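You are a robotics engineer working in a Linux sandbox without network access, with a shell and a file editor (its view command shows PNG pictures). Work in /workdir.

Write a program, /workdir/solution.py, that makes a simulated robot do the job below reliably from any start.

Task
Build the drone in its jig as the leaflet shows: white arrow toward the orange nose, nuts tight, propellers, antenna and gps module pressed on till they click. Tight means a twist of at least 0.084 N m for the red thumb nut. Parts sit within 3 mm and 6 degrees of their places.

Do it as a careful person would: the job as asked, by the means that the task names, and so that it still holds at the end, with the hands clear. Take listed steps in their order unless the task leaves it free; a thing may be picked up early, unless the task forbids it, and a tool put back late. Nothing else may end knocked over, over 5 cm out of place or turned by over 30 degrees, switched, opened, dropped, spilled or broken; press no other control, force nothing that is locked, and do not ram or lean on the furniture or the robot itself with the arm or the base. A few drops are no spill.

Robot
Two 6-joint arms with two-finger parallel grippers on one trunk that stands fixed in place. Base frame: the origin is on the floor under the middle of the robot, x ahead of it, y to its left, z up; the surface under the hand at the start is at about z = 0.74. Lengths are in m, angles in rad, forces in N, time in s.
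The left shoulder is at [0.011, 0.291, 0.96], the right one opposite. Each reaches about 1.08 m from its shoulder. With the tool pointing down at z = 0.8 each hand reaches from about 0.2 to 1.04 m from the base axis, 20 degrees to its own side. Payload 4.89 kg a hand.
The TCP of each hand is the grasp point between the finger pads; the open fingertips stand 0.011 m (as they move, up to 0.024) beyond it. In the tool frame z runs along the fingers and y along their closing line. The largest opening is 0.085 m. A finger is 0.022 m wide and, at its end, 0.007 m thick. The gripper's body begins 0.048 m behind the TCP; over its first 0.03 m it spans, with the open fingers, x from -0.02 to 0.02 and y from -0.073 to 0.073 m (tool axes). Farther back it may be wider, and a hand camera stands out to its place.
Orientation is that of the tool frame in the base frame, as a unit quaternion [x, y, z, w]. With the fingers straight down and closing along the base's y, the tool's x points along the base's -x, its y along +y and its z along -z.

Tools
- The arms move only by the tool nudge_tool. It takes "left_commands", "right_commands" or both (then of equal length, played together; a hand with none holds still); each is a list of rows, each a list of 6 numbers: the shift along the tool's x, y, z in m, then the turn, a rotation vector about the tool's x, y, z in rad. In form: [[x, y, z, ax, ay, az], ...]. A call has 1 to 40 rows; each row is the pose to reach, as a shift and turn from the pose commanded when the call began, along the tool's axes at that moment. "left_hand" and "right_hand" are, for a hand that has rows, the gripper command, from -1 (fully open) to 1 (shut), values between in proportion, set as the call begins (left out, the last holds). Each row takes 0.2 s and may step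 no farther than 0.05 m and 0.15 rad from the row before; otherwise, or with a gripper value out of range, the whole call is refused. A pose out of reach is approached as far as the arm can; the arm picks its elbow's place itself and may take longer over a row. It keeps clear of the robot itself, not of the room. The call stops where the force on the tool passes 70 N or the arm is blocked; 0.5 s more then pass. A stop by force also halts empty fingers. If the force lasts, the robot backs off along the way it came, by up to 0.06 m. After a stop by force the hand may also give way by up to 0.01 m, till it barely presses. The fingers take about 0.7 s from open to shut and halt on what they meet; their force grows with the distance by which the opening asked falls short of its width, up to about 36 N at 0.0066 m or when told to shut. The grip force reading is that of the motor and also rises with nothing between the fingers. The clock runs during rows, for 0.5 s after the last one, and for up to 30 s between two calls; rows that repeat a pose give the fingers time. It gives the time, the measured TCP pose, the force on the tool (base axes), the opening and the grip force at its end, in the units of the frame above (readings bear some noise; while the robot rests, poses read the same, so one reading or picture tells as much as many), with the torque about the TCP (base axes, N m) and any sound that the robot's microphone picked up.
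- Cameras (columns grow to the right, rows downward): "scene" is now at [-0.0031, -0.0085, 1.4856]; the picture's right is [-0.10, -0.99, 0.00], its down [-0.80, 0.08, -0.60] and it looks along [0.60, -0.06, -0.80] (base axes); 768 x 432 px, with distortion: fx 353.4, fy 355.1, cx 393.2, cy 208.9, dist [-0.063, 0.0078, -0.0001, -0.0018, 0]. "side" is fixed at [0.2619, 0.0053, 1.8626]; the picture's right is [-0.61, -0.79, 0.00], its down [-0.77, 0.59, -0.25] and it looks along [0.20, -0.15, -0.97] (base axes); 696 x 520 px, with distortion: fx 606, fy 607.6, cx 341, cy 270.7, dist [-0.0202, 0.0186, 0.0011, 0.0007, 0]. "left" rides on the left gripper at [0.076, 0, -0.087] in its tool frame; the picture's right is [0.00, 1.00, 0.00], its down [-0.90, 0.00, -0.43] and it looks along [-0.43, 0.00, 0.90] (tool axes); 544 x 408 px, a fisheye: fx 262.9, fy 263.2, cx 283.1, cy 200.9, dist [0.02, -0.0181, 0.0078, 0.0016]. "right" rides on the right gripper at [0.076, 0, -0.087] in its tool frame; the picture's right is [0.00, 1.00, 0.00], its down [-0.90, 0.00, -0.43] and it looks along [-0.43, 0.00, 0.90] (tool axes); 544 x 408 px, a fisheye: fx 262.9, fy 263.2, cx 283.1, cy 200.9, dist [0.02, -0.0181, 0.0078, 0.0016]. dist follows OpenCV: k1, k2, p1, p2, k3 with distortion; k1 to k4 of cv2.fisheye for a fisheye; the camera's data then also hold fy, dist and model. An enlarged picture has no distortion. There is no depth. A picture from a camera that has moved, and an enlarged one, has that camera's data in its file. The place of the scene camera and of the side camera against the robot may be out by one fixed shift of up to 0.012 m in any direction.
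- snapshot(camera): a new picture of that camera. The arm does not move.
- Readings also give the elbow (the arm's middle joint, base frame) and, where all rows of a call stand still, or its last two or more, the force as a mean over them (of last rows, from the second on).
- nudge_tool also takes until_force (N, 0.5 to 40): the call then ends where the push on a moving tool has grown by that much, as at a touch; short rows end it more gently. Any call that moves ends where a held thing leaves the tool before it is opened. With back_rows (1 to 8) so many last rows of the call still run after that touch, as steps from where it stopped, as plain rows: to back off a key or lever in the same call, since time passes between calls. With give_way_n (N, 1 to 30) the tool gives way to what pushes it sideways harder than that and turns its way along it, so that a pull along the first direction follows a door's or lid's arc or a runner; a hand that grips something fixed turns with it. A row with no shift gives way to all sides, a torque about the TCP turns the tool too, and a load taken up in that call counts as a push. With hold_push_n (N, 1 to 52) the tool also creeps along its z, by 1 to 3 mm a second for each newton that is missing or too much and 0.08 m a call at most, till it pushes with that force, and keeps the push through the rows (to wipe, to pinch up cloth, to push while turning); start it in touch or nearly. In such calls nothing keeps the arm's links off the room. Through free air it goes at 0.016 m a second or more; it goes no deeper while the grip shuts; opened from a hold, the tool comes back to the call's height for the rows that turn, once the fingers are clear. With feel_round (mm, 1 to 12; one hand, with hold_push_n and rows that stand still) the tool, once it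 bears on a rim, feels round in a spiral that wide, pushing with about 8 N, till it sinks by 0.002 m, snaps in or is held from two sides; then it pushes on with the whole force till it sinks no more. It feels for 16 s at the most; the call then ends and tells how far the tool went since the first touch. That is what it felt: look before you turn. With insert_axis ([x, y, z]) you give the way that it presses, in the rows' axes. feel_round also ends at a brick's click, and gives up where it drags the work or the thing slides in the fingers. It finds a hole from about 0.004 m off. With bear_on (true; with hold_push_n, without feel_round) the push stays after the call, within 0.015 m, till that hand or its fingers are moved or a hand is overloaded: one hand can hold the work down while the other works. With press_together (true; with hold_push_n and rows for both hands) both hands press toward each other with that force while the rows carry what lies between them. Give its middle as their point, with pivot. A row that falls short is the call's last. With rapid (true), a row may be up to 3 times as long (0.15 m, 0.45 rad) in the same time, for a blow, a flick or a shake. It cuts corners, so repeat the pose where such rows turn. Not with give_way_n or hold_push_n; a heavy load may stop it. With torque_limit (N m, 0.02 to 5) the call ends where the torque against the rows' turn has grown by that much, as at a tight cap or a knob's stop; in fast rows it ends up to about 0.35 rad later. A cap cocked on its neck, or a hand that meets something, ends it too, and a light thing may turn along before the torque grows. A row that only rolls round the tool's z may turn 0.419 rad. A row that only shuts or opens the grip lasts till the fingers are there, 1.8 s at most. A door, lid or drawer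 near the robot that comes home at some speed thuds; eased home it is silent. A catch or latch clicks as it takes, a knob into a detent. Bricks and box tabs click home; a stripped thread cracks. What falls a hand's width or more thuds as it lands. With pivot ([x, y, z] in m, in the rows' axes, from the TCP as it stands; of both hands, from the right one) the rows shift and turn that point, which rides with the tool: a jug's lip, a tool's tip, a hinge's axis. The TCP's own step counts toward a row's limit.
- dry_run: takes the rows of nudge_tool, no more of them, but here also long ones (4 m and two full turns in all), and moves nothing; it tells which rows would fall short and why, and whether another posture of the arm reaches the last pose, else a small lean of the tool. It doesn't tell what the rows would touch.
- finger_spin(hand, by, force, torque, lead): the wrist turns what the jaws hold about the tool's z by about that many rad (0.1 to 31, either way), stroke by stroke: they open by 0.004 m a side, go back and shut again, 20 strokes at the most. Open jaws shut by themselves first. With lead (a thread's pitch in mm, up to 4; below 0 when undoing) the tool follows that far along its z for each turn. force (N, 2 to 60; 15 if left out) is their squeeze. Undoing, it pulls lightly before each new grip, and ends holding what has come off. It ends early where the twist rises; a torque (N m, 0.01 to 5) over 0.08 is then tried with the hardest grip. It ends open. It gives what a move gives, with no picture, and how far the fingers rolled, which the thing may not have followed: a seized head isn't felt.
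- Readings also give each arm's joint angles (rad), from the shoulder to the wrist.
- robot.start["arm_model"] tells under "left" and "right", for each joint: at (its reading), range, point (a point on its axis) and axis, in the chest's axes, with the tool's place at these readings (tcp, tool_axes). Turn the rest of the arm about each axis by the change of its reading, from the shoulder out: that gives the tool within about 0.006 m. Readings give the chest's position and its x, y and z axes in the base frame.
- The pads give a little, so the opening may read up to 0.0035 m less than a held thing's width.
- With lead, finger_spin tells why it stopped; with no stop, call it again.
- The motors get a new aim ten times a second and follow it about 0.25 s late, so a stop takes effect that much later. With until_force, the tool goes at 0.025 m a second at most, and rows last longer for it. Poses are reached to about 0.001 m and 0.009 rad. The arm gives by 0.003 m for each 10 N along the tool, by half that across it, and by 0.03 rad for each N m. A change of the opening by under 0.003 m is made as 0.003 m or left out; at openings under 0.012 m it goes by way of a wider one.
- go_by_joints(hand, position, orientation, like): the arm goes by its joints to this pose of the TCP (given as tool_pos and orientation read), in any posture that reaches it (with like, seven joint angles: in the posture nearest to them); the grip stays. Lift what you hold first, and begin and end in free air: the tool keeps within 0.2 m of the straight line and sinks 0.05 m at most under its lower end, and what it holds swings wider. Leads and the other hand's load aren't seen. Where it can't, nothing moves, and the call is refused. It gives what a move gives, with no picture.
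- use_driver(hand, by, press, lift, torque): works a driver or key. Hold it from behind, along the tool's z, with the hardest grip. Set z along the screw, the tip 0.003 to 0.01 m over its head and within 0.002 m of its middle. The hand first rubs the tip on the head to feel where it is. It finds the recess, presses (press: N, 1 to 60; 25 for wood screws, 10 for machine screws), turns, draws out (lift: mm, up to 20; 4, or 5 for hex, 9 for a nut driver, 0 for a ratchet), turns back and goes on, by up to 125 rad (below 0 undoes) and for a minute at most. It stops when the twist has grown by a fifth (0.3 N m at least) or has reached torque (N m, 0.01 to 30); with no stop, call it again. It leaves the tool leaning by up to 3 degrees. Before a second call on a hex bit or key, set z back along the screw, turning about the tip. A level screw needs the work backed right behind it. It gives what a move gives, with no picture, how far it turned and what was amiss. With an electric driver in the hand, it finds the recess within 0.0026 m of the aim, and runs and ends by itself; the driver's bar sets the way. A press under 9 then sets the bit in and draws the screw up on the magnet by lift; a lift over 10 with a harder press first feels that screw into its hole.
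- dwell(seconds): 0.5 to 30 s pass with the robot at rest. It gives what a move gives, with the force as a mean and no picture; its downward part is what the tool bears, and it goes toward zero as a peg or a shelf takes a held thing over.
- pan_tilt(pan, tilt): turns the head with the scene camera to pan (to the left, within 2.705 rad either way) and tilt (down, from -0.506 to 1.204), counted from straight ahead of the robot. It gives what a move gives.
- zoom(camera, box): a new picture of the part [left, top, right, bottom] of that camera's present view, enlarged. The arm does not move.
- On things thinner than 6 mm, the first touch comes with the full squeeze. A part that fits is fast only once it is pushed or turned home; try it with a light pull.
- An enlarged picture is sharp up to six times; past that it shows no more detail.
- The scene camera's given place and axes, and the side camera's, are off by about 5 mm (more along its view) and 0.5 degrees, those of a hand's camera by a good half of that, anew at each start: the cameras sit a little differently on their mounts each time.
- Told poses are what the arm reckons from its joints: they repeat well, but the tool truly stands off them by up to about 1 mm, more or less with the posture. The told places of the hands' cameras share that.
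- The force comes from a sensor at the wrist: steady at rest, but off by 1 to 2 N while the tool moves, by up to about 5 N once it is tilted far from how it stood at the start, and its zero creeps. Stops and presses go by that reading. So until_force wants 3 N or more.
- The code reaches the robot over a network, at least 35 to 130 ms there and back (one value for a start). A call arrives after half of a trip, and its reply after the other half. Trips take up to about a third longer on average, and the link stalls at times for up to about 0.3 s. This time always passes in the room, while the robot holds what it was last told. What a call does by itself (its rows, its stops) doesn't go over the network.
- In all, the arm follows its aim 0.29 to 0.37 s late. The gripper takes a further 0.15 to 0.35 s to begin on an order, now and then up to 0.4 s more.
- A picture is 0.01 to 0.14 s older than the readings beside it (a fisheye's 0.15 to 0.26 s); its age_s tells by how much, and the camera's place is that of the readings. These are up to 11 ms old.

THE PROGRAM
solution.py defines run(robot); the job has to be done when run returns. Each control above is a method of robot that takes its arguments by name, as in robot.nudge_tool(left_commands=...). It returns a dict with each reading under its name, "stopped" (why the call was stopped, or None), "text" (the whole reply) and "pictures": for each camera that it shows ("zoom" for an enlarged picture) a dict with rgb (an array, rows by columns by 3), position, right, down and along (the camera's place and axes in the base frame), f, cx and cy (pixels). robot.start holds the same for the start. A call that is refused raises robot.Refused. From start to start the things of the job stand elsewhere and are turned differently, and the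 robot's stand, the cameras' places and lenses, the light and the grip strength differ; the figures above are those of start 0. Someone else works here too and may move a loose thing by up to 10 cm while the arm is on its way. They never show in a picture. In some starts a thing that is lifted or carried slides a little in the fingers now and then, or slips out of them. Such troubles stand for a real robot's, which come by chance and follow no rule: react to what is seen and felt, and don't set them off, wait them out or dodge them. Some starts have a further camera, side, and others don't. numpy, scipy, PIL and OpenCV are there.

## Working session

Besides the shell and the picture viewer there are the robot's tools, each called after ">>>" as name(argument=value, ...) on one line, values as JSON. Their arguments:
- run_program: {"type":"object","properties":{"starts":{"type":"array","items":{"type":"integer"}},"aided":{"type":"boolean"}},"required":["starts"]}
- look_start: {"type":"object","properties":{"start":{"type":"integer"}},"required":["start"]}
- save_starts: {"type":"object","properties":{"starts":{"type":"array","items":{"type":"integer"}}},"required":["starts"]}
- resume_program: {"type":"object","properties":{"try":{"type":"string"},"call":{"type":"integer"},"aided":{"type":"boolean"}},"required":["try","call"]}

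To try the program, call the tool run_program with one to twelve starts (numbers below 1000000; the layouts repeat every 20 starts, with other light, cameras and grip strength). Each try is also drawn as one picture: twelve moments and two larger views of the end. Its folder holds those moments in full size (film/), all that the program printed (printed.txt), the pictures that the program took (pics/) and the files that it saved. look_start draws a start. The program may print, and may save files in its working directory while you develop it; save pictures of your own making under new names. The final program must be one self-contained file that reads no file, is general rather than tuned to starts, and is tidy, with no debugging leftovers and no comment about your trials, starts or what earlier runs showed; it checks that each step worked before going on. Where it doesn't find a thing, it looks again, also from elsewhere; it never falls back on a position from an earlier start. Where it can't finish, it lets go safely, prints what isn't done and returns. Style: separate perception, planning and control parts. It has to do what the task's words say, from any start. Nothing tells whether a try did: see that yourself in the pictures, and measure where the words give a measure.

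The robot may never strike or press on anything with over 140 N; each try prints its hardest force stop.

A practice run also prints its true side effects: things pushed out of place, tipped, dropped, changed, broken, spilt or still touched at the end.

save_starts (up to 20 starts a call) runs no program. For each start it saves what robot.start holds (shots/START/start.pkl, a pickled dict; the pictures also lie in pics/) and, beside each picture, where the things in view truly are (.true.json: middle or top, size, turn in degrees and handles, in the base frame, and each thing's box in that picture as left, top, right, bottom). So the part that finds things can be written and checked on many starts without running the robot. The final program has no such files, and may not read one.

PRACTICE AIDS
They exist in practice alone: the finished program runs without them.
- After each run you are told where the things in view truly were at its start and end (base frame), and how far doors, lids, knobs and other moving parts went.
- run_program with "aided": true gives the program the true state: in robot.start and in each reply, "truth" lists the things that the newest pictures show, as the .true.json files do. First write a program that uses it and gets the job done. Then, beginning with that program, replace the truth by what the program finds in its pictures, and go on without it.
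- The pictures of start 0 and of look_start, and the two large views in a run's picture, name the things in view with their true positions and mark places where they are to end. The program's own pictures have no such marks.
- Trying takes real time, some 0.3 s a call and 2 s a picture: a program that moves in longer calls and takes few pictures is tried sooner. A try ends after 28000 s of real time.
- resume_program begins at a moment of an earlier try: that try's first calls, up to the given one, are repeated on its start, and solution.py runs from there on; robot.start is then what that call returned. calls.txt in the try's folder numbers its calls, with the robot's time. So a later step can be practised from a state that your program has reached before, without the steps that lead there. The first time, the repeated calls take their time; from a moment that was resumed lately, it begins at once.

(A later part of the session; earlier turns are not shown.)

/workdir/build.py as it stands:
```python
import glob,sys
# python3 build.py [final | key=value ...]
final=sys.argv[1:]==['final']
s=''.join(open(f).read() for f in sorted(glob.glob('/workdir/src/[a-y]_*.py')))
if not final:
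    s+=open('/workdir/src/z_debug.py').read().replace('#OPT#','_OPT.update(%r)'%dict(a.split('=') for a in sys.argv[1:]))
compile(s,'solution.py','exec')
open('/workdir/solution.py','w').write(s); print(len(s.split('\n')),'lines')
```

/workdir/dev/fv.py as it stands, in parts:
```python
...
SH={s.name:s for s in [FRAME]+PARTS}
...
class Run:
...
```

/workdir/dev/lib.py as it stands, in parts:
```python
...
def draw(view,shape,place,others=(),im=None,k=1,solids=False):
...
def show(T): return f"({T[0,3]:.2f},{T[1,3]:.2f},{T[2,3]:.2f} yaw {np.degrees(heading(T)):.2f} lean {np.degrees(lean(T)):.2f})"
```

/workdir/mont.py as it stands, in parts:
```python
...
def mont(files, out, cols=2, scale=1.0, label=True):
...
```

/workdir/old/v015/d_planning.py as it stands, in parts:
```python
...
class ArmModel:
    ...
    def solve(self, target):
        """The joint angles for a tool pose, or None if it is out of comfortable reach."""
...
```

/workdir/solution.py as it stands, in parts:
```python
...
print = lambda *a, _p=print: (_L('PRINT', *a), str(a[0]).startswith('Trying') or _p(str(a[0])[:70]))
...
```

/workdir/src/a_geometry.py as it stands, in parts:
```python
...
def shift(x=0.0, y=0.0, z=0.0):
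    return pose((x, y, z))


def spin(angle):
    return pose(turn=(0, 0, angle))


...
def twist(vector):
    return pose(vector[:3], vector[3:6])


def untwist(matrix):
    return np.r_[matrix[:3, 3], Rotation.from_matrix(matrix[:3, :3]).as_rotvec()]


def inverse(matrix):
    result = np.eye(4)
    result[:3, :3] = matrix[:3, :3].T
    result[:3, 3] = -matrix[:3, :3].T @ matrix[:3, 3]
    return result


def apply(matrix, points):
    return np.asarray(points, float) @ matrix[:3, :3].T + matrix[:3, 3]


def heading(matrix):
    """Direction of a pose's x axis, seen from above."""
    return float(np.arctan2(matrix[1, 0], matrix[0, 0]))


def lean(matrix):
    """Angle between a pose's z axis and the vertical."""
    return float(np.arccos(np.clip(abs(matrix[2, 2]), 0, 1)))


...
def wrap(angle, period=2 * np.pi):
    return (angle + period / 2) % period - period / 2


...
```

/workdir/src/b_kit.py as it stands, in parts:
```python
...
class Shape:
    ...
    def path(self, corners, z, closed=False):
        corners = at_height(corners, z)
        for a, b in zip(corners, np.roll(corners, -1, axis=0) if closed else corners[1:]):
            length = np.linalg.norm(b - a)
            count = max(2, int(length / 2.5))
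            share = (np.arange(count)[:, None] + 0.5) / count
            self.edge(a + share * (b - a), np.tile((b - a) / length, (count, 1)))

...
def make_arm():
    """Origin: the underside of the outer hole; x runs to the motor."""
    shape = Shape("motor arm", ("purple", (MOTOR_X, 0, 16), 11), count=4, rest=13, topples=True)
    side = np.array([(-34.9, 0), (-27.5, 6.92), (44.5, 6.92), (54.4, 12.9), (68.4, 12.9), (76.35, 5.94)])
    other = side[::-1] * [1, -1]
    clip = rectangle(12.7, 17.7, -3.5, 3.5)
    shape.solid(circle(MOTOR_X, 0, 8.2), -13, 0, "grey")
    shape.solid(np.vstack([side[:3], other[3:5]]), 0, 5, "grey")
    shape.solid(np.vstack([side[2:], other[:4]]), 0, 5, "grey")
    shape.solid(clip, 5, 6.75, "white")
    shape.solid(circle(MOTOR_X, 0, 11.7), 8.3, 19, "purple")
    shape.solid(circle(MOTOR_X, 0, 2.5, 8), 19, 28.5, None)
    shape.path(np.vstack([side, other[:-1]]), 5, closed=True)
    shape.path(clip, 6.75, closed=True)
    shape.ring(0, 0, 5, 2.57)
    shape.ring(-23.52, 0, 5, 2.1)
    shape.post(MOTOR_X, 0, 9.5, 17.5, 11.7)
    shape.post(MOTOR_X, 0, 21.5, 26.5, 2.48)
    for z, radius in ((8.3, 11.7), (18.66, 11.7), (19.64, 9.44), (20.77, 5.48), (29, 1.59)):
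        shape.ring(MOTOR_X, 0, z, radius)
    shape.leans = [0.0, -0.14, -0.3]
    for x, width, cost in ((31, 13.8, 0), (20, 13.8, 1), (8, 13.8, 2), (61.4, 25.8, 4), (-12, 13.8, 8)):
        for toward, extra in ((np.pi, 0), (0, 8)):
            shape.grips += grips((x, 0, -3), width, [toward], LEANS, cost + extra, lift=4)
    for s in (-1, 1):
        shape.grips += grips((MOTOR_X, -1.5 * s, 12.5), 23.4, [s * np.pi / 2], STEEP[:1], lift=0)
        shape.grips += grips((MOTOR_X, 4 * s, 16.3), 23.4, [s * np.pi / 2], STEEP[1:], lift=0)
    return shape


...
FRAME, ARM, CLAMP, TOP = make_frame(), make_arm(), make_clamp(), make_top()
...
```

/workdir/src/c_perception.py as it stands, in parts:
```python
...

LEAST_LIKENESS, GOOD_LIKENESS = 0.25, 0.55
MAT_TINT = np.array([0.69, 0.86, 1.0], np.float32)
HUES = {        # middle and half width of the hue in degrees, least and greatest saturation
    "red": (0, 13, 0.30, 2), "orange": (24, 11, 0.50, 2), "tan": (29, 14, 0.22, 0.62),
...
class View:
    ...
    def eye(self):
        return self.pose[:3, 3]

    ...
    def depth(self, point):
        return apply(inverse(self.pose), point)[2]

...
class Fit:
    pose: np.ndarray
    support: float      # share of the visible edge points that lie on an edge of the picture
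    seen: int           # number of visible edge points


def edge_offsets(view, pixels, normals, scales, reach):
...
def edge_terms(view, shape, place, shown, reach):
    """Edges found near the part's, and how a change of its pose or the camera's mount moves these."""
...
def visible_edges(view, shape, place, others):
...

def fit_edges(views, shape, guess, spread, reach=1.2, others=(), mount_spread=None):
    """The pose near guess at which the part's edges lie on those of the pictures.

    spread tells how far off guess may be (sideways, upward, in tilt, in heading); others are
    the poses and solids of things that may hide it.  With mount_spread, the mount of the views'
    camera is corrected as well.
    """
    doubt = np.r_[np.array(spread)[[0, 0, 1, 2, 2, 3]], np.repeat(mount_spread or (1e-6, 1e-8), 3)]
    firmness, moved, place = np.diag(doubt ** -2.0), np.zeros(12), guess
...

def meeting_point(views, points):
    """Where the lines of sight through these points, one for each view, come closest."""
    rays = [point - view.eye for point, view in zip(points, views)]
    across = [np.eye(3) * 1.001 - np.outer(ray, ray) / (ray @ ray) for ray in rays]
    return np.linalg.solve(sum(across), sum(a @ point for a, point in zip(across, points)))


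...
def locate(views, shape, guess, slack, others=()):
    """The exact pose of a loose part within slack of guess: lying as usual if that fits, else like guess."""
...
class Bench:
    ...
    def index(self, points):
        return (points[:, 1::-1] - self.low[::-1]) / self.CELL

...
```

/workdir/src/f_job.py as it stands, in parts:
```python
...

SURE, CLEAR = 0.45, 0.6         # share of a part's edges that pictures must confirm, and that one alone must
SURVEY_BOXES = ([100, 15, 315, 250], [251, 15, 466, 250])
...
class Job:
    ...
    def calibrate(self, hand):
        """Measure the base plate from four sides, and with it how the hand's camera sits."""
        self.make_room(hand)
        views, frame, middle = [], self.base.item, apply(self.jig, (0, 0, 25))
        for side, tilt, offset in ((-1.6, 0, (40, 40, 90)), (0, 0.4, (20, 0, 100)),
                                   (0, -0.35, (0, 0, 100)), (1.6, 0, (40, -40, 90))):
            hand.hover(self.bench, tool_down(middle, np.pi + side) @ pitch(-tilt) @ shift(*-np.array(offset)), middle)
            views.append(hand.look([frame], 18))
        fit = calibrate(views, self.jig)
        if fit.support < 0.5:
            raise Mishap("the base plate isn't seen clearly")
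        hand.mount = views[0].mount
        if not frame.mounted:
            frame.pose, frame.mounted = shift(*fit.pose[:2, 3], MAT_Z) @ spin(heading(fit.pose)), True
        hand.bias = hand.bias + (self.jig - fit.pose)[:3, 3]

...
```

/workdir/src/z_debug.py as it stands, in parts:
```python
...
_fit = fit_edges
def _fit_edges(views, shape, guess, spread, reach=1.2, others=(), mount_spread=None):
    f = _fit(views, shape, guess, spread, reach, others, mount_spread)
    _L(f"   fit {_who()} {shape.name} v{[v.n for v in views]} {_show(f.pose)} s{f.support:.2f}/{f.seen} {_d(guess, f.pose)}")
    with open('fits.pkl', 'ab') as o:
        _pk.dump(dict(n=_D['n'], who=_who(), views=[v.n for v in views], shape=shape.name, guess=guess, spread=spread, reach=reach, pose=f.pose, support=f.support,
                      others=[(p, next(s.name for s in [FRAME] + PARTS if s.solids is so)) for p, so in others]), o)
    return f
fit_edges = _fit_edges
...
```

View /tmp/a.png

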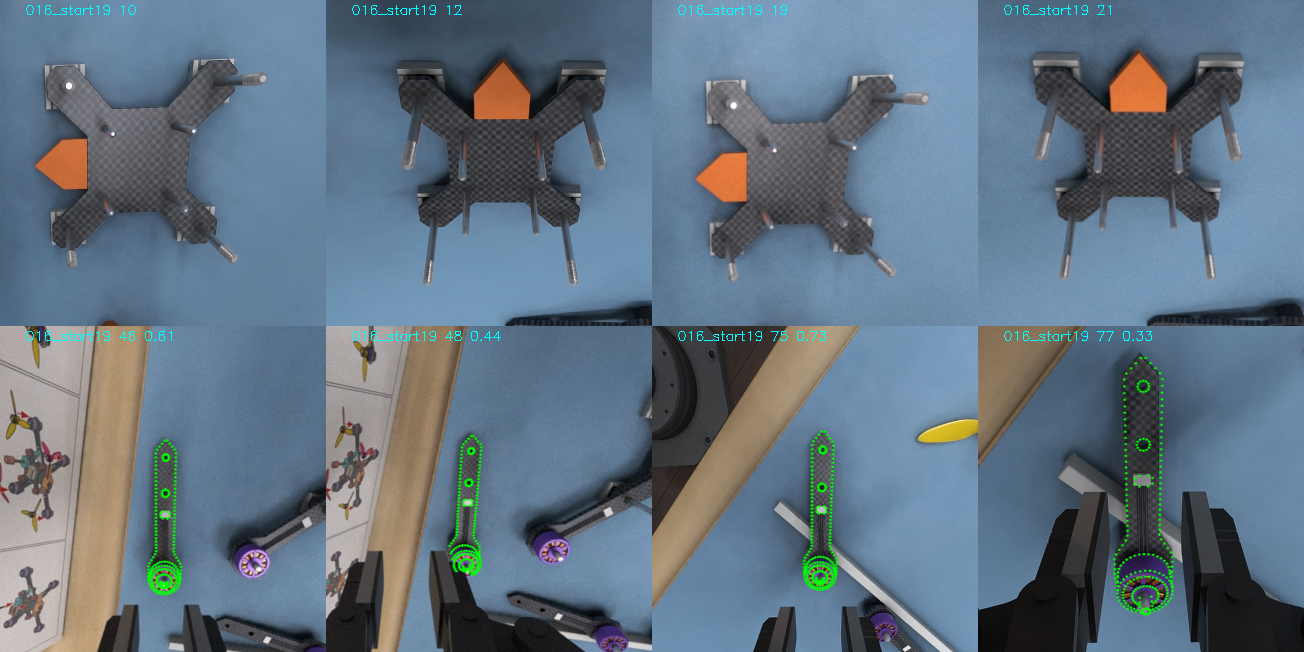

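```bash
cd /workdir && grep -h "calibrate<calibrate base plate v\[[0-9]*, " runs/016_start*/log.txt runs/015_start*/log.txt | cut -c1-170; cd dev; cat > settle.py <<'E'
from fv import *
import re,sys
for r in sys.argv[1:]:
    R=Run(r); txt=open(R.d+'/log.txt').read().split('\n')
    pos={}
    for l in txt:
        m=re.match(r'\[(\d+)\] t(\d+) (\w) (\S+) r(\d+).*-> \(([-\d.]+),([-\d.]+),([-\d.]+) y([-\d.]+) l([-\d.]+)',l)
        if m: pos[int(m[1])]=(m[4],int(m[5]),np.array([float(m[i]) for i in (6,7,8)]),float(m[9]),float(m[10]))
    out=[]
    for n,e in R.raw.items():
        if n-1 in pos:
            p=pos[n-1]; t=e[4]
            out.append((n,round(float(np.linalg.norm(t[:3,3]-p[2])),1),round(float(wrap(np.degrees(heading(t))-p[3],360)),1),round(e[1].get('age_s',-1),2)))
    print(r,out[:30])
E
python3 settle.py 016_19 016_1 016_8; python3 - <<'E'
import pickle
for s in (19,1,8,9):
    st=pickle.load(open(f'/workdir/runs/016_start{s}/start.pkl','rb'))
    p=st['pictures']['left']; print({k:v for k,v in p.items() if k in('age_s','f','fy','cx','cy','dist')})
E
```

```text
[16]    fit calibrate<calibrate base plate v[10, 12, 14, 16] (794.1,-68.6,749.9 y179.8 l0.2) s0.68/1178 d(-0.03 0.02 0.11 | -0.1 -0.0 -0.1)
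[25]    fit calibrate<calibrate base plate v[19, 21, 23, 25] (794.2,-69.0,750.6 y179.7 l0.2) s0.78/1113 d(0.00 0.06 -0.14 | -0.0 0.0 -0.1)
[16]    fit calibrate<calibrate base plate v[10, 12, 14, 16] (643.8,-18.7,751.0 y179.8 l0.1) s0.74/1095 d(0.02 -0.03 0.02 | -0.0 -0.0 -0.0)
[25]    fit calibrate<calibrate base plate v[19, 21, 23, 25] (644.0,-20.7,750.0 y179.2 l0.2) s0.73/1096 d(0.01 0.36 0.06 | -0.1 -0.0 -0.4)
[16]    fit calibrate<calibrate base plate v[10, 12, 14, 16] (794.4,31.4,750.6 y-180.0 l0.1) s0.72/1152 d(0.02 -0.04 -0.39 | 0.1 0.0 0.1)
[25]    fit calibrate<calibrate base plate v[19, 21, 23, 25] (793.9,30.6,749.5 y-179.9 l0.1) s0.72/1180 d(-0.01 0.04 -0.18 | 0.1 0.0 0.1)
[16]    fit calibrate<calibrate base plate v[10, 12, 14, 16] (794.5,30.3,751.4 y179.7 l0.2) s0.80/1176 d(0.02 0.09 -0.14 | -0.0 -0.0 -0.1)
[25]    fit calibrate<calibrate base plate v[19, 21, 23, 25] (794.1,31.8,750.4 y179.9 l0.1) s0.76/1138 d(0.00 0.01 -0.03 | 0.1 -0.0 0.1)
[31]    fit calibrate<calibrate base plate v[25, 27, 29, 31] (794.2,-69.4,750.9 y179.6 l0.2) s0.67/1099 d(-0.26 0.11 -1.43 | -0.1 0.0 -0.3)
[16]    fit calibrate<calibrate base plate v[10, 12, 14, 16] (695.2,-70.1,750.2 y179.6 l0.1) s0.74/1097 d(-0.00 0.12 -0.06 | -0.0 0.0 -0.1)
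[25]    fit calibrate<calibrate base plate v[19, 21, 23, 25] (695.9,-71.0,750.7 y-179.8 l0.1) s0.74/1088 d(-0.02 -0.24 0.17 | 0.0 0.0 0.4)
[16]    fit calibrate<calibrate base plate v[10, 12, 14, 16] (744.5,-20.8,749.9 y-179.7 l0.2) s0.79/1093 d(-0.04 -0.30 -0.12 | 0.1 0.0 0.4)
[25]    fit calibrate<calibrate base plate v[19, 21, 23, 25] (743.2,-20.6,750.4 y179.6 l0.1) s0.71/1098 d(-0.06 0.08 -0.65 | -0.0 -0.0 -0.1)
[16]    fit calibrate<calibrate base plate v[10, 12, 14, 16] (643.9,-18.9,750.9 y179.8 l0.0) s0.79/1090 d(0.03 -0.05 0.10 | 0.0 -0.0 0.1)
[25]    fit calibrate<calibrate base plate v[19, 21, 23, 25] (643.7,-20.1,750.4 y-179.9 l0.1) s0.73/1100 d(-0.01 -0.11 -0.02 | 0.1 0.0 0.2)
[16]    fit calibrate<calibrate base plate v[10, 12, 14, 16] (694.2,81.0,750.1 y-179.9 l0.2) s0.81/1101 d(0.01 -0.17 -0.13 | -0.0 0.0 0.2)
[25]    fit calibrate<calibrate base plate v[19, 21, 23, 25] (694.8,81.5,750.2 y179.5 l0.2) s0.76/1104 d(0.02 0.22 0.09 | -0.1 -0.0 -0.5)
[16]    fit calibrate<calibrate base plate v[10, 12, 14, 16] (694.5,-71.0,750.3 y179.6 l0.1) s0.81/1086 d(0.01 0.10 -0.07 | -0.0 0.0 -0.1)
[25]    fit calibrate<calibrate base plate v[19, 21, 23, 25] (693.5,-70.5,750.3 y179.9 l0.0) s0.72/1094 d(0.00 -0.08 0.04 | -0.0 0.0 0.1)
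[16]    fit calibrate<calibrate base plate v[10, 12, 14, 16] (643.4,79.0,750.1 y-179.6 l0.1) s0.81/1087 d(0.03 -0.41 -0.11 | 0.1 0.0 0.6)
[25]    fit calibrate<calibrate base plate v[19, 21, 23, 25] (644.7,78.3,749.7 y179.4 l0.1) s0.80/1101 d(0.04 0.25 -0.61 | 0.0 -0.0 -0.3)
[16]    fit calibrate<calibrate base plate v[10, 12, 14, 16] (694.4,-20.0,750.1 y-179.9 l0.1) s0.74/1092 d(-0.00 -0.08 -0.05 | 0.1 0.0 0.2)
[25]    fit calibrate<calibrate base plate v[19, 21, 23, 25] (693.9,-19.3,750.2 y-180.0 l0.1) s0.78/1089 d(-0.04 -0.07 0.14 | 0.0 0.0 0.1)
016_19 [(3, 0.0, -0.0, 0.21), (7, 0.0, -0.0, 0.21), (10, 0.0, -0.0, 0.23), (12, 0.0, -0.0, 0.22), (14, 0.0, -0.0, 0.23), (16, 0.0, 0.0, 0.22), (19, 0.0, 0.0, 0.2), (21, 0.0, 0.0, 0.23), (23, 0.0, -0.0, 0.23), (25, 0.0, 0.0, 0.2), (27, 0.0, 0.0, 0.22), (29, 0.0, -0.0, 0.2), (35, 0.0, -0.0, 0.21), (37, 0.0, -0.0, 0.2), (44, 0.0, -0.0, 0.2), (46, 0.0, 0.0, 0.2), (48, 0.0, 0.0, 0.21), (51, 0.0, 0.0, 0.21), (55, 0.0, 0.0, 0.2), (58, 0.0, 0.0, 0.23), (60, 0.0, 0.0, 0.2), (66, 0.0, -0.0, 0.2), (73, 0.0, -0.0, 0.2), (75, 0.0, -0.0, 0.22), (77, 0.0, -0.0, 0.22), (80, 0.0, -0.0, 0.23), (84, 0.0, 0.0, 0.22), (88, 0.0, -0.0, 0.23), (90, 0.0, 0.0, 0.23), (94, 0.0, -0.0, 0.23)]
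016_1 [(3, 0.0, -0.0, 0.23), (7, 0.0, 0.0, 0.23), (10, 0.0, 0.0, 0.22), (12, 0.0, 0.0, 0.22), (14, 0.0, 0.0, 0.24), (16, 0.0, 0.0, 0.24), (19, 0.0, -0.0, 0.2), (21, 0.0, -0.0, 0.22), (23, 0.0, 0.0, 0.23), (25, 0.0, -0.0, 0.23), (27, 0.1, -0.0, 0.22), (29, 0.1, 0.0, 0.2), (35, 0.1, -0.0, 0.23), (43, 0.1, 0.0, 0.22), (45, 0.1, 0.0, 0.22), (47, 0.1, -0.0, 0.23), (53, 0.1, 0.0, 0.22), (55, 0.1, 0.0, 0.23), (62, 0.1, 0.0, 0.22), (65, 0.0, 0.0, 0.22), (67, 0.0, 0.0, 0.24), (69, 0.0, 0.0, 0.21), (76, 0.0, -0.0, 0.24), (78, 0.0, -0.0, 0.23), (85, 0.0, 0.0, 0.22), (87, 0.0, -0.0, 0.22), (89, 0.0, 0.0, 0.22), (96, 0.0, -0.0, 0.22), (98, 0.0, 0.0, 0.24), (105, 0.0, -0.0, 0.22)]
016_8 [(3, 0.0, 0.0, 0.23), (7, 0.0, 0.0, 0.23), (10, 0.0, -0.0, 0.24), (12, 0.0, -0.0, 0.25), (14, 0.0, -0.0, 0.25), (16, 0.0, 0.0, 0.24), (19, 0.0, 0.0, 0.23), (21, 0.0, -0.0, 0.23), (23, 0.0, -0.0, 0.22), (25, 0.0, 0.0, 0.24), (27, 0.1, 0.0, 0.24), (29, 0.1, 0.0, 0.21), (35, 0.1, -0.0, 0.22), (37, 0.1, -0.0, 0.24), (45, 0.1, -0.0, 0.24), (48, 0.0, -0.0, 0.23), (50, 0.0, 0.0, 0.25), (56, 0.0, 0.0, 0.24), (63, 0.0, -0.0, 0.24), (65, 0.0, 0.0, 0.23), (67, 0.0, 0.0, 0.24), (73, 0.0, -0.0, 0.23), (80, 0.0, -0.0, 0.23), (82, 0.0, -0.0, 0.25), (84, 0.0, -0.0, 0.23), (94, 0.0, 0.0, 0.23), (96, 0.0, -0.0, 0.22), (106, 0.0, 0.0, 0.25), (108, 0.0, -0.0, 0.23), (115, 0.0, -0.0, 0.24)]
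{'f': 262.9, 'cx': 283.1, 'cy': 200.9, 'fy': 263.2, 'dist': array([ 0.02  , -0.0181,  0.0078,  0.0016]), 'age_s': 0.209}
{'f': 262.9, 'cx': 283.1, 'cy': 200.9, 'fy': 263.2, 'dist': array([ 0.02  , -0.0181,  0.0078,  0.0016]), 'age_s': 0.212}
{'f': 262.9, 'cx': 283.1, 'cy': 200.9, 'fy': 263.2, 'dist': array([ 0.02  , -0.0181,  0.0078,  0.0016]), 'age_s': 0.235}
{'f': 262.9, 'cx': 283.1, 'cy': 200.9, 'fy': 263.2, 'dist': array([ 0.02  , -0.0181,  0.0078,  0.0016]), 'age_s': 0.166}
```

```bash
cd /workdir && cp -r src old/v016 && python3 - <<'E'
import re
p='src/c_perception.py'; s=open(p).read()
a=s.index('def fit_edges('); b=s.index('def meeting_point(')
s=s[:a]+'''def fit_edges(views, shape, guess, spread, reach=1.2, others=(), mount_spread=(0, 0)):
    """The pose near guess, as the last view has it, at which the part's edges lie on those of the pictures.

    spread tells how far off guess may be (sideways, upward, in tilt, in heading); others are the
    poses and solids of things that may hide it.  The views may sway a little against each other;
    with mount_spread, the mount of their camera is corrected as well.
    """
    last, views = views[-1], [copy(view) for view in views]
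    sways = [SWAY if len(views) > 1 else (0, 0)] * len(views)
    doubt = np.r_[np.array(spread)[[0, 0, 1, 2, 2, 3]], np.repeat([mount_spread, *sways], 3)] + 1e-7
    firmness, moved, place = np.diag(doubt ** -2.0), np.zeros(len(doubt)), guess
    stages = [r for r in (3.0, 2.0, 1.2, 0.8, 0.5, 0.35, 0.22, 0.15) if r <= reach]
    for stage, width in enumerate(stages):
        if stage in (0, len(stages) - 3):
            shown = [visible_edges(view, shape, place, others) for view in views]
        terms = [(*found, np.c_[slopes, np.kron(own, slopes[:, 6:])])
                 for view, some, own in zip(views, shown, np.eye(len(views))) if some.any()
                 for *found, slopes in [edge_terms(view, shape, place, some, width)]]
        if not terms:
            return Fit(guess, 0.0, 0)
        offsets, strengths, slopes = (np.vstack(column) for column in zip(*terms))
        change = np.zeros(len(doubt))
        for _ in range(6):
            belief = strengths * np.exp(-0.5 * ((offsets - (slopes @ change)[:, None]) / width) ** 2)
            belief /= belief.sum(axis=1, keepdims=True) + 3
            noise = max(0.3, width) ** 2
            change = np.linalg.solve((slopes.T * belief.sum(axis=1)) @ slopes / noise + firmness,
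                                     slopes.T @ (belief * offsets).sum(axis=1) / noise - firmness @ moved)
        moved += change
        place = place @ shift(*shape.middle) @ twist(change[:6]) @ shift(*-shape.middle)
        for view, sway in zip(views, change[12:].reshape(-1, 6)):
            view.mount = view.mount @ twist(change[6:12] + sway)
    mount = last.mount @ twist(moved[6:12])
    on_edge = (np.abs(offsets - (slopes @ change)[:, None]) < 0.22) & (strengths > 1.5)
    return Fit(last.told @ mount @ inverse(views[-1].pose) @ place, float(on_edge.any(axis=1).mean()), len(offsets), mount)


'''+s[b:]
s=s.replace('''    seen: int           # number of visible edge points
''','''    seen: int           # number of visible edge points
    mount: np.ndarray = None
''')
s=s.replace('''LEAST_LIKENESS, GOOD_LIKENESS = 0.25, 0.55
''','''LEAST_LIKENESS, GOOD_LIKENESS = 0.25, 0.55
SWAY = (0.25, 0.001)    # how far a camera's place and direction may be off from one picture to the next
''')
open(p,'w').write(s)
p='src/f_job.py'; s=open(p).read()
s=s.replace("hand.mount = views[0].mount","hand.mount = fit.mount")
open(p,'w').write(s)
p='src/z_debug.py'; s=open(p).read()
s=s.replace("mount_spread=None):","mount_spread=(0, 0)):")
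open(p,'w').write(s)
E
cat dev/lib.py | head -30; cat > dev/calx.py <<'E'
from fv import *
import lib,sys
G=calibrate.__globals__
runs=sorted(glob.glob('/workdir/runs/015_*')+glob.glob('/workdir/runs/016_*'))
sets=[]
for d in runs:
    R=Run(os.path.basename(d))
    for f in R.fits:
        if f['shape']=='base plate' and len(f['views'])==4 and f['who'].startswith('calib'):
            vs=[R.view(n) for n in f['views']]
            for v in vs: v.mount=np.eye(4)
            fit=calibrate(vs,f['pose'])
            sets.append((os.path.basename(d),vs,fit.pose,vs[0].mount))
for sway,ms in (((0,0),(3,.006)),((.25,.001),(3,.006)),((.25,.001),(2,.003)),((.4,.001),(2,.003))):
    G['SWAY']=sway; rows=[]
    for name,vs,P,m0 in sets:
        for v in vs: v.mount=m0
        # start from zero-rotation-compatible estimate: run twice
        fit=fit_edges(vs,FRAME,P,(3,3,.002,.05),0.5,mount_spread=ms)
        tool=inverse(vs[0].tool)@vs[0].told
        e=untwist(fit.mount); er=tool[:3,:3]@e[3:]; et=tool[:3,:3]@e[:3]
        rows.append([wrap(np.degrees(heading(fit.pose))-180,360),np.degrees(lean(fit.pose)),fit.support,*et,*np.degrees(er)])
    r=np.array(rows); print(sway,ms,'mean',r.mean(0).round(2),'std',r.std(0).round(2))
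E
cd dev && time python3 calx.py
```

```text
# development only: loads the sources as one namespace
import glob,pickle,json,sys,time
sys.path.insert(0,'/workdir')
for _f in sorted(glob.glob('/workdir/src/[a-y]_*.py')): exec(compile(open(_f).read(),_f,'exec'),globals())
from mont import mont
cv2.setNumThreads(1)
def tp(pr): 
    T=np.eye(4); T[:3,:3]=pr[1]; T[:3,3]=pr[0]*1000; return T
def draw(view,shape,place,others=(),im=None,k=1,solids=False):
    if im is None: im=cv2.resize(view.rgb[...,::-1],None,fx=k,fy=k,interpolation=cv2.INTER_CUBIC).copy()
    if solids:
        for s in shape.solids:
            h=cv2.convexHull(((view.project(apply(place,s.corners))+.5)*k-.5).astype(np.float32)); cv2.polylines(im,[(h*8).astype(np.int32)],True,(0,255,0),1,cv2.LINE_AA,3)
        return im
    sh=visible_edges(view,shape,place,others); P,_=shape.edges(apply(inverse(place),view.eye))
    for p in view.project(apply(place,P[sh])): cv2.circle(im,tuple((((p+.5)*k-.5)*16).astype(int)),int(14*k**.5),(0,255,0),-1,cv2.LINE_AA,4)
    return im
def draw_gripper(view,im,k=1):
    m=view.blind(1).astype(np.uint8); c,_=cv2.findContours(cv2.resize(m,None,fx=k,fy=k,interpolation=cv2.INTER_NEAREST),cv2.RETR_LIST,cv2.CHAIN_APPROX_SIMPLE); cv2.drawContours(im,c,-1,(0,255,255),1); return im
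def show(T): return f"({T[0,3]:.2f},{T[1,3]:.2f},{T[2,3]:.2f} yaw {np.degrees(heading(T)):.2f} lean {np.degrees(lean(T)):.2f})"
(0, 0) (3, 0.006) mean [-0.16  0.12  0.75 -0.82  0.04  2.14 -0.07 -0.01  0.15] std [0.3  0.07 0.04 1.96 1.77 3.11 0.21 0.2  0.4 ]
(0.25, 0.001) (3, 0.006) mean [-0.17  0.1   0.78 -0.88  0.05  1.9  -0.08  0.    0.18] std [0.08 0.07 0.03 1.93 1.76 3.15 0.2  0.13 0.21]
(0.25, 0.001) (2, 0.003) mean [-0.18  0.1   0.78 -0.9   0.06  1.89 -0.08  0.01  0.19] std [0.08 0.07 0.03 1.93 1.76 3.14 0.2  0.13 0.21]
(0.4, 0.001) (2, 0.003) mean [-0.18  0.1   0.78 -0.91  0.05  1.9  -0.08  0.01  0.19] std [0.08 0.06 0.03 1.93 1.77 3.15 0.2  0.13 0.21]
real	0m10.588s
user	0m17.559s
sys	0m0.399s
```

```bash
cd /workdir/dev && cat > twov.py <<'E'
from fv import *
import sys,re
for r in sys.argv[1:]:
    R=Run(r); cal=[]
    for f in R.fits:
        if f['shape']=='base plate' and len(f['views'])==4 and f['who'].startswith('calib'):
            vs=[R.view(n) for n in f['views']]
            for v in vs: v.mount=np.eye(4)
            cal.append(calibrate(vs,f['pose']).mount)
    hand={}
    for l in open(R.d+'/log.txt'):
        m=re.match(r'\[(\d+)\] t\d+ (\w) ',l)
        if m: hand[int(m[1])+1]=m[2]
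    first=hand[10]
    best={}
    for f in R.fits:
        if len(f['views'])==2 and 'locate' in f['who'] and (f['n'] not in best or f['support']>best[f['n']]['support']): best[f['n']]=f
    for n,f in best.items():
        vs=[R.view(k) for k in f['views']]
        for v,k in zip(vs,f['views']): v.mount=cal[0 if hand[k]==first else 1]
        g=locate(vs,SH[f['shape']],f['pose'],8,f['others'])
        print(r,n,f['shape'][:8],hand[n],f"{f['support']:.2f}->{g.support:.2f}",show(f['pose']),show(g.pose))
E
python3 twov.py 016_19 016_8
```

```text
016_19 29 motor ar r 0.52->0.61 (525.22,80.21,755.20 yaw -1.72 lean 7.75) (524.85,80.20,755.84 yaw -1.05 lean 7.21)
016_19 48 motor ar r 0.44->0.50 (792.17,24.23,753.87 yaw 98.92 lean 6.23) (792.14,23.67,754.66 yaw 98.76 lean 8.14)
016_19 60 motor ar l 0.70->0.70 (791.45,22.61,755.42 yaw 99.05 lean 7.51) (791.48,22.38,755.43 yaw 98.97 lean 7.74)
016_19 77 motor ar l 0.33->0.77 (515.35,191.44,763.86 yaw -50.29 lean 3.47) (514.88,191.16,763.38 yaw -49.57 lean 0.51)
016_19 90 motor ar r 0.45->0.64 (688.16,134.67,753.39 yaw 172.04 lean 8.86) (688.62,134.22,754.55 yaw 172.61 lean 8.42)
016_19 116 motor ar l 0.69->0.73 (548.54,140.29,763.27 yaw -56.32 lean 0.55) (548.49,140.52,763.56 yaw -56.48 lean 0.53)
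016_8 29 motor ar r 0.64->0.65 (660.84,70.87,754.99 yaw 62.54 lean 7.86) (660.66,70.98,754.85 yaw 62.21 lean 8.15)
016_8 50 motor ar l 0.68->0.66 (708.85,224.38,762.01 yaw 111.34 lean 0.28) (708.98,224.17,763.32 yaw 111.17 lean 0.79)
016_8 67 motor ar l 0.68->0.65 (832.37,133.37,754.58 yaw 115.94 lean 8.00) (832.52,133.20,755.23 yaw 115.82 lean 8.18)
016_8 84 thumb nu l 0.82->0.86 (732.94,-59.91,748.52 yaw 0.00 lean 0.06) (732.38,-59.57,750.36 yaw 0.00 lean 0.13)
016_8 96 motor ar l 0.61->0.69 (953.46,152.76,754.84 yaw 92.60 lean 8.30) (953.50,152.73,755.01 yaw 92.50 lean 8.45)
016_8 108 motor ar l 0.66->0.67 (765.89,272.33,754.86 yaw 90.23 lean 7.98) (765.90,272.59,755.22 yaw 90.05 lean 7.99)
016_8 128 clamp pl r 0.47->0.59 (909.72,-148.78,757.51 yaw 0.15 lean 0.41) (909.35,-149.22,758.51 yaw -0.12 lean 0.16)
```

```bash
cd /workdir && python3 - <<'E'
p='src/b_kit.py'; s=open(p).read()
s=s.replace("""    shape.path(np.vstack([side, other[:-1]]), 5, closed=True)
""","""    for z in (0, 5):
        shape.path(np.vstack([side, other[:-1]]), z, closed=True)
""")
open(p,'w').write(s)
E
cd dev; python3 twov.py 016_19 016_8; cat > refit.py <<'E'
from fv import *
import sys
# python3 refit.py run n... : refit the best fit at n with the present model and draw
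R=Run(sys.argv[1]); ims=[]; k=float(os.environ.get('K',1))
for n in map(int,sys.argv[2:]):
    f=max((f for f in R.fits if f['n']==n),key=lambda f:f['support'])
    vs=[R.view(j) for j in f['views']]; sh=SH[f['shape']]
    g=fit_edges(vs,sh,f['pose'],(2,3,.1,.05),2.0,f['others']); print(n,f['shape'],round(f['support'],2),round(g.support,2),show(f['pose']),show(g.pose))
    ims.append(draw(vs[-1],sh,g.pose,f['others'],None,k))
mont(ims,'/tmp/a.png',min(int(os.environ.get('C',3)),len(ims)),label=False)
E
K=1.0 python3 refit.py 016_19 27 46 48 88 90 35
```

```text
016_19 29 motor ar r 0.52->0.63 (525.22,80.21,755.20 yaw -1.72 lean 7.75) (524.79,80.23,755.89 yaw -1.08 lean 7.22)
016_19 48 motor ar r 0.44->0.46 (792.17,24.23,753.87 yaw 98.92 lean 6.23) (792.13,23.62,754.68 yaw 98.85 lean 8.02)
016_19 60 motor ar l 0.70->0.72 (791.45,22.61,755.42 yaw 99.05 lean 7.51) (791.46,22.42,755.32 yaw 98.97 lean 7.90)
016_19 77 motor ar l 0.33->0.75 (515.35,191.44,763.86 yaw -50.29 lean 3.47) (515.01,191.00,763.03 yaw -49.58 lean 0.29)
016_19 90 motor ar r 0.45->0.64 (688.16,134.67,753.39 yaw 172.04 lean 8.86) (688.53,134.23,754.39 yaw 172.61 lean 8.53)
016_19 116 motor ar l 0.69->0.72 (548.54,140.29,763.27 yaw -56.32 lean 0.55) (548.60,140.36,763.15 yaw -56.50 lean 0.28)
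016_8 29 motor ar r 0.64->0.67 (660.84,70.87,754.99 yaw 62.54 lean 7.86) (660.65,71.01,754.80 yaw 62.20 lean 8.25)
016_8 50 motor ar l 0.68->0.66 (708.85,224.38,762.01 yaw 111.34 lean 0.28) (708.96,224.22,763.16 yaw 111.18 lean 0.67)
016_8 67 motor ar l 0.68->0.62 (832.37,133.37,754.58 yaw 115.94 lean 8.00) (832.50,133.32,755.04 yaw 115.79 lean 8.23)
016_8 84 thumb nu l 0.82->0.86 (732.94,-59.91,748.52 yaw 0.00 lean 0.06) (732.38,-59.57,750.36 yaw 0.00 lean 0.13)
016_8 96 motor ar l 0.61->0.67 (953.46,152.76,754.84 yaw 92.60 lean 8.30) (953.52,152.71,755.00 yaw 92.40 lean 8.40)
016_8 108 motor ar l 0.66->0.67 (765.89,272.33,754.86 yaw 90.23 lean 7.98) (765.94,272.78,754.92 yaw 90.08 lean 8.22)
016_8 128 clamp pl r 0.47->0.59 (909.72,-148.78,757.51 yaw 0.15 lean 0.41) (909.35,-149.22,758.51 yaw -0.12 lean 0.16)
27 motor arm 0.63 0.56 (525.17,80.49,756.08 yaw -1.40 lean 4.85) (525.16,80.58,756.28 yaw -1.53 lean 4.97)
46 motor arm 0.61 0.48 (791.62,23.23,755.98 yaw 98.46 lean 5.28) (791.62,23.15,756.27 yaw 98.46 lean 5.37)
48 motor arm 0.44 0.46 (792.17,24.23,753.87 yaw 98.92 lean 6.23) (792.37,23.98,754.68 yaw 98.32 lean 7.87)
88 motor arm 0.62 0.54 (688.95,133.18,755.53 yaw 171.94 lean 6.44) (688.90,133.29,755.49 yaw 172.03 lean 6.67)
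90 motor arm 0.45 0.63 (688.16,134.67,753.39 yaw 172.04 lean 8.86) (688.50,134.39,754.40 yaw 172.11 lean 8.42)
35 base plate 0.73 0.71 (644.02,-17.52,749.96 yaw 179.19 lean 0.02) (644.05,-17.55,749.78 yaw 179.18 lean 0.82)
```

View /tmp/a.png

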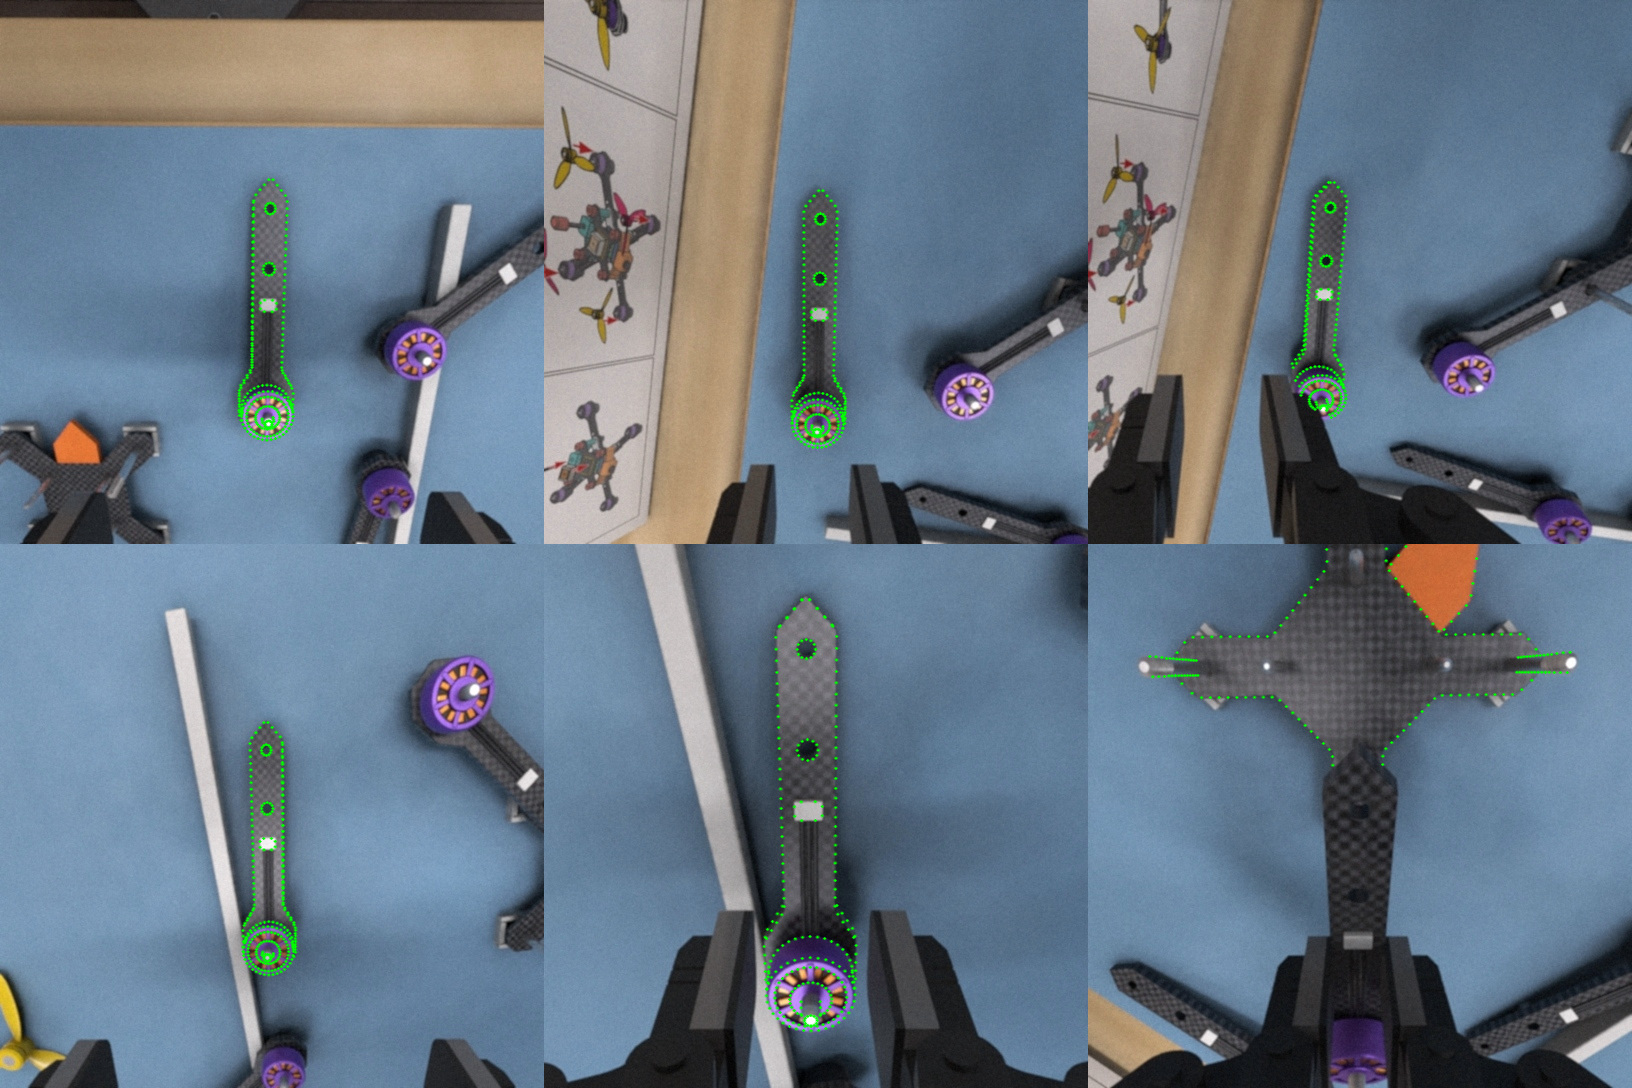

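```bash
cd /workdir && python3 - <<'E'
p='src/c_perception.py'; s=open(p).read()
s=s.replace("""    on_edge = (np.abs(offsets - (slopes @ change)[:, None]) < 0.22) & (strengths > 1.5)
""","""    pixel = np.mean([view.depth(apply(place, shape.middle)) / view.focal[0] for view in views])
    on_edge = (np.abs(offsets - (slopes @ change)[:, None]) < max(0.22, 0.9 * pixel)) & (strengths > 1.5)
""")
open(p,'w').write(s)
E
cd dev; K=1.0 python3 refit.py 016_19 27 46 48 88 90 | cut -c1-30; cat > wrong.py <<'E'
from fv import *
import sys
rng=np.random.default_rng(0)
for r in sys.argv[1:]:
    R=Run(r); best={}
    for f in R.fits:
        if 'locate' in f['who'] and 'held' not in f['who'] and f['shape'] in SH and (f['n'] not in best or f['support']>best[f['n']]['support']): best[f['n']]=f
    res={}
    for n,f in best.items():
        vs=[R.view(j) for j in f['views']]; sh=SH[f['shape']]
        g=fit_edges(vs,sh,f['pose'],(2,3,.1,.05),2.0,f['others']).support
        w=max(fit_edges(vs,sh,shift(*rng.normal(size=2)*3+rng.choice([-8,8],2))@f['pose']@spin(rng.normal()*.5),(2,3,.1,.05),2.0,f['others']).support for _ in range(4))
        res.setdefault(sh.name,[]).append(f"{len(vs)}:{g:.2f}/{w:.2f}")
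    for k,v in res.items(): print(r,k,*v)
E
python3 wrong.py 015_3 015_11
```

```text
27 motor arm 0.63 0.74 (525.17
46 motor arm 0.61 0.68 (791.62
48 motor arm 0.44 0.68 (792.17
88 motor arm 0.62 0.72 (688.95
90 motor arm 0.45 0.75 (688.16
015_3 motor arm 1:0.88/0.33 2:0.81/0.29 1:0.78/0.39 2:0.80/0.47 1:0.77/0.28 2:0.78/0.23 1:0.81/0.37 2:0.80/0.46 1:0.76/0.25 2:0.77/0.21
015_3 thumb nut 1:0.79/0.76 2:0.77/0.29 1:0.83/0.20 2:0.76/0.12 1:0.86/0.22 2:0.74/0.48
015_3 clamp plate 1:0.97/0.15 2:0.93/0.14
015_3 speed controller 1:0.94/0.31 2:0.96/0.30
015_3 flight controller 1:1.00/0.22 2:0.99/0.99
015_3 tail mount 1:0.94/0.23 2:0.91/0.17
015_3 camera pod 1:0.94/0.29 2:0.80/0.19
015_3 top plate 1:0.90/0.35 2:0.88/0.32
015_3 gps module 1:1.00/0.32 2:1.00/0.33
015_3 antenna 1:0.88/0.10 2:0.91/0.12
015_3 yellow propeller 1:0.89/0.33 2:0.91/0.40 1:0.93/0.51 1:1.00/1.00 2:0.00/0.85 1:0.94/0.93 1:0.93/0.33 1:0.94/0.36
015_3 pink propeller 1:0.85/0.23 2:0.90/0.23 1:0.86/0.85 2:0.88/0.21
015_11 motor arm 1:0.82/0.25 2:0.82/0.41 1:0.84/0.25 2:0.83/0.27 1:0.87/0.23 2:0.86/0.22 1:0.83/0.59 2:0.83/0.45
015_11 thumb nut 1:0.78/0.14 2:0.88/0.15 1:0.77/0.19 2:0.92/0.24
015_11 clamp plate 1:0.97/0.18 2:0.92/0.18
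015_11 speed controller 1:0.94/0.41 2:0.95/0.95
015_11 flight controller 1:0.98/0.21 2:0.98/0.20
015_11 camera pod 1:0.95/0.29 2:0.80/0.16
015_11 tail mount 1:0.90/0.32 2:0.88/0.27
015_11 top plate 1:0.91/0.44 2:0.88/0.37
```

```bash
cd /workdir && sed -i 's/^SURE, CLEAR = 0.45, 0.6 /SURE, CLEAR = 0.5, 0.65 /' src/f_job.py && python3 build.py
```

```text
2000 lines
```

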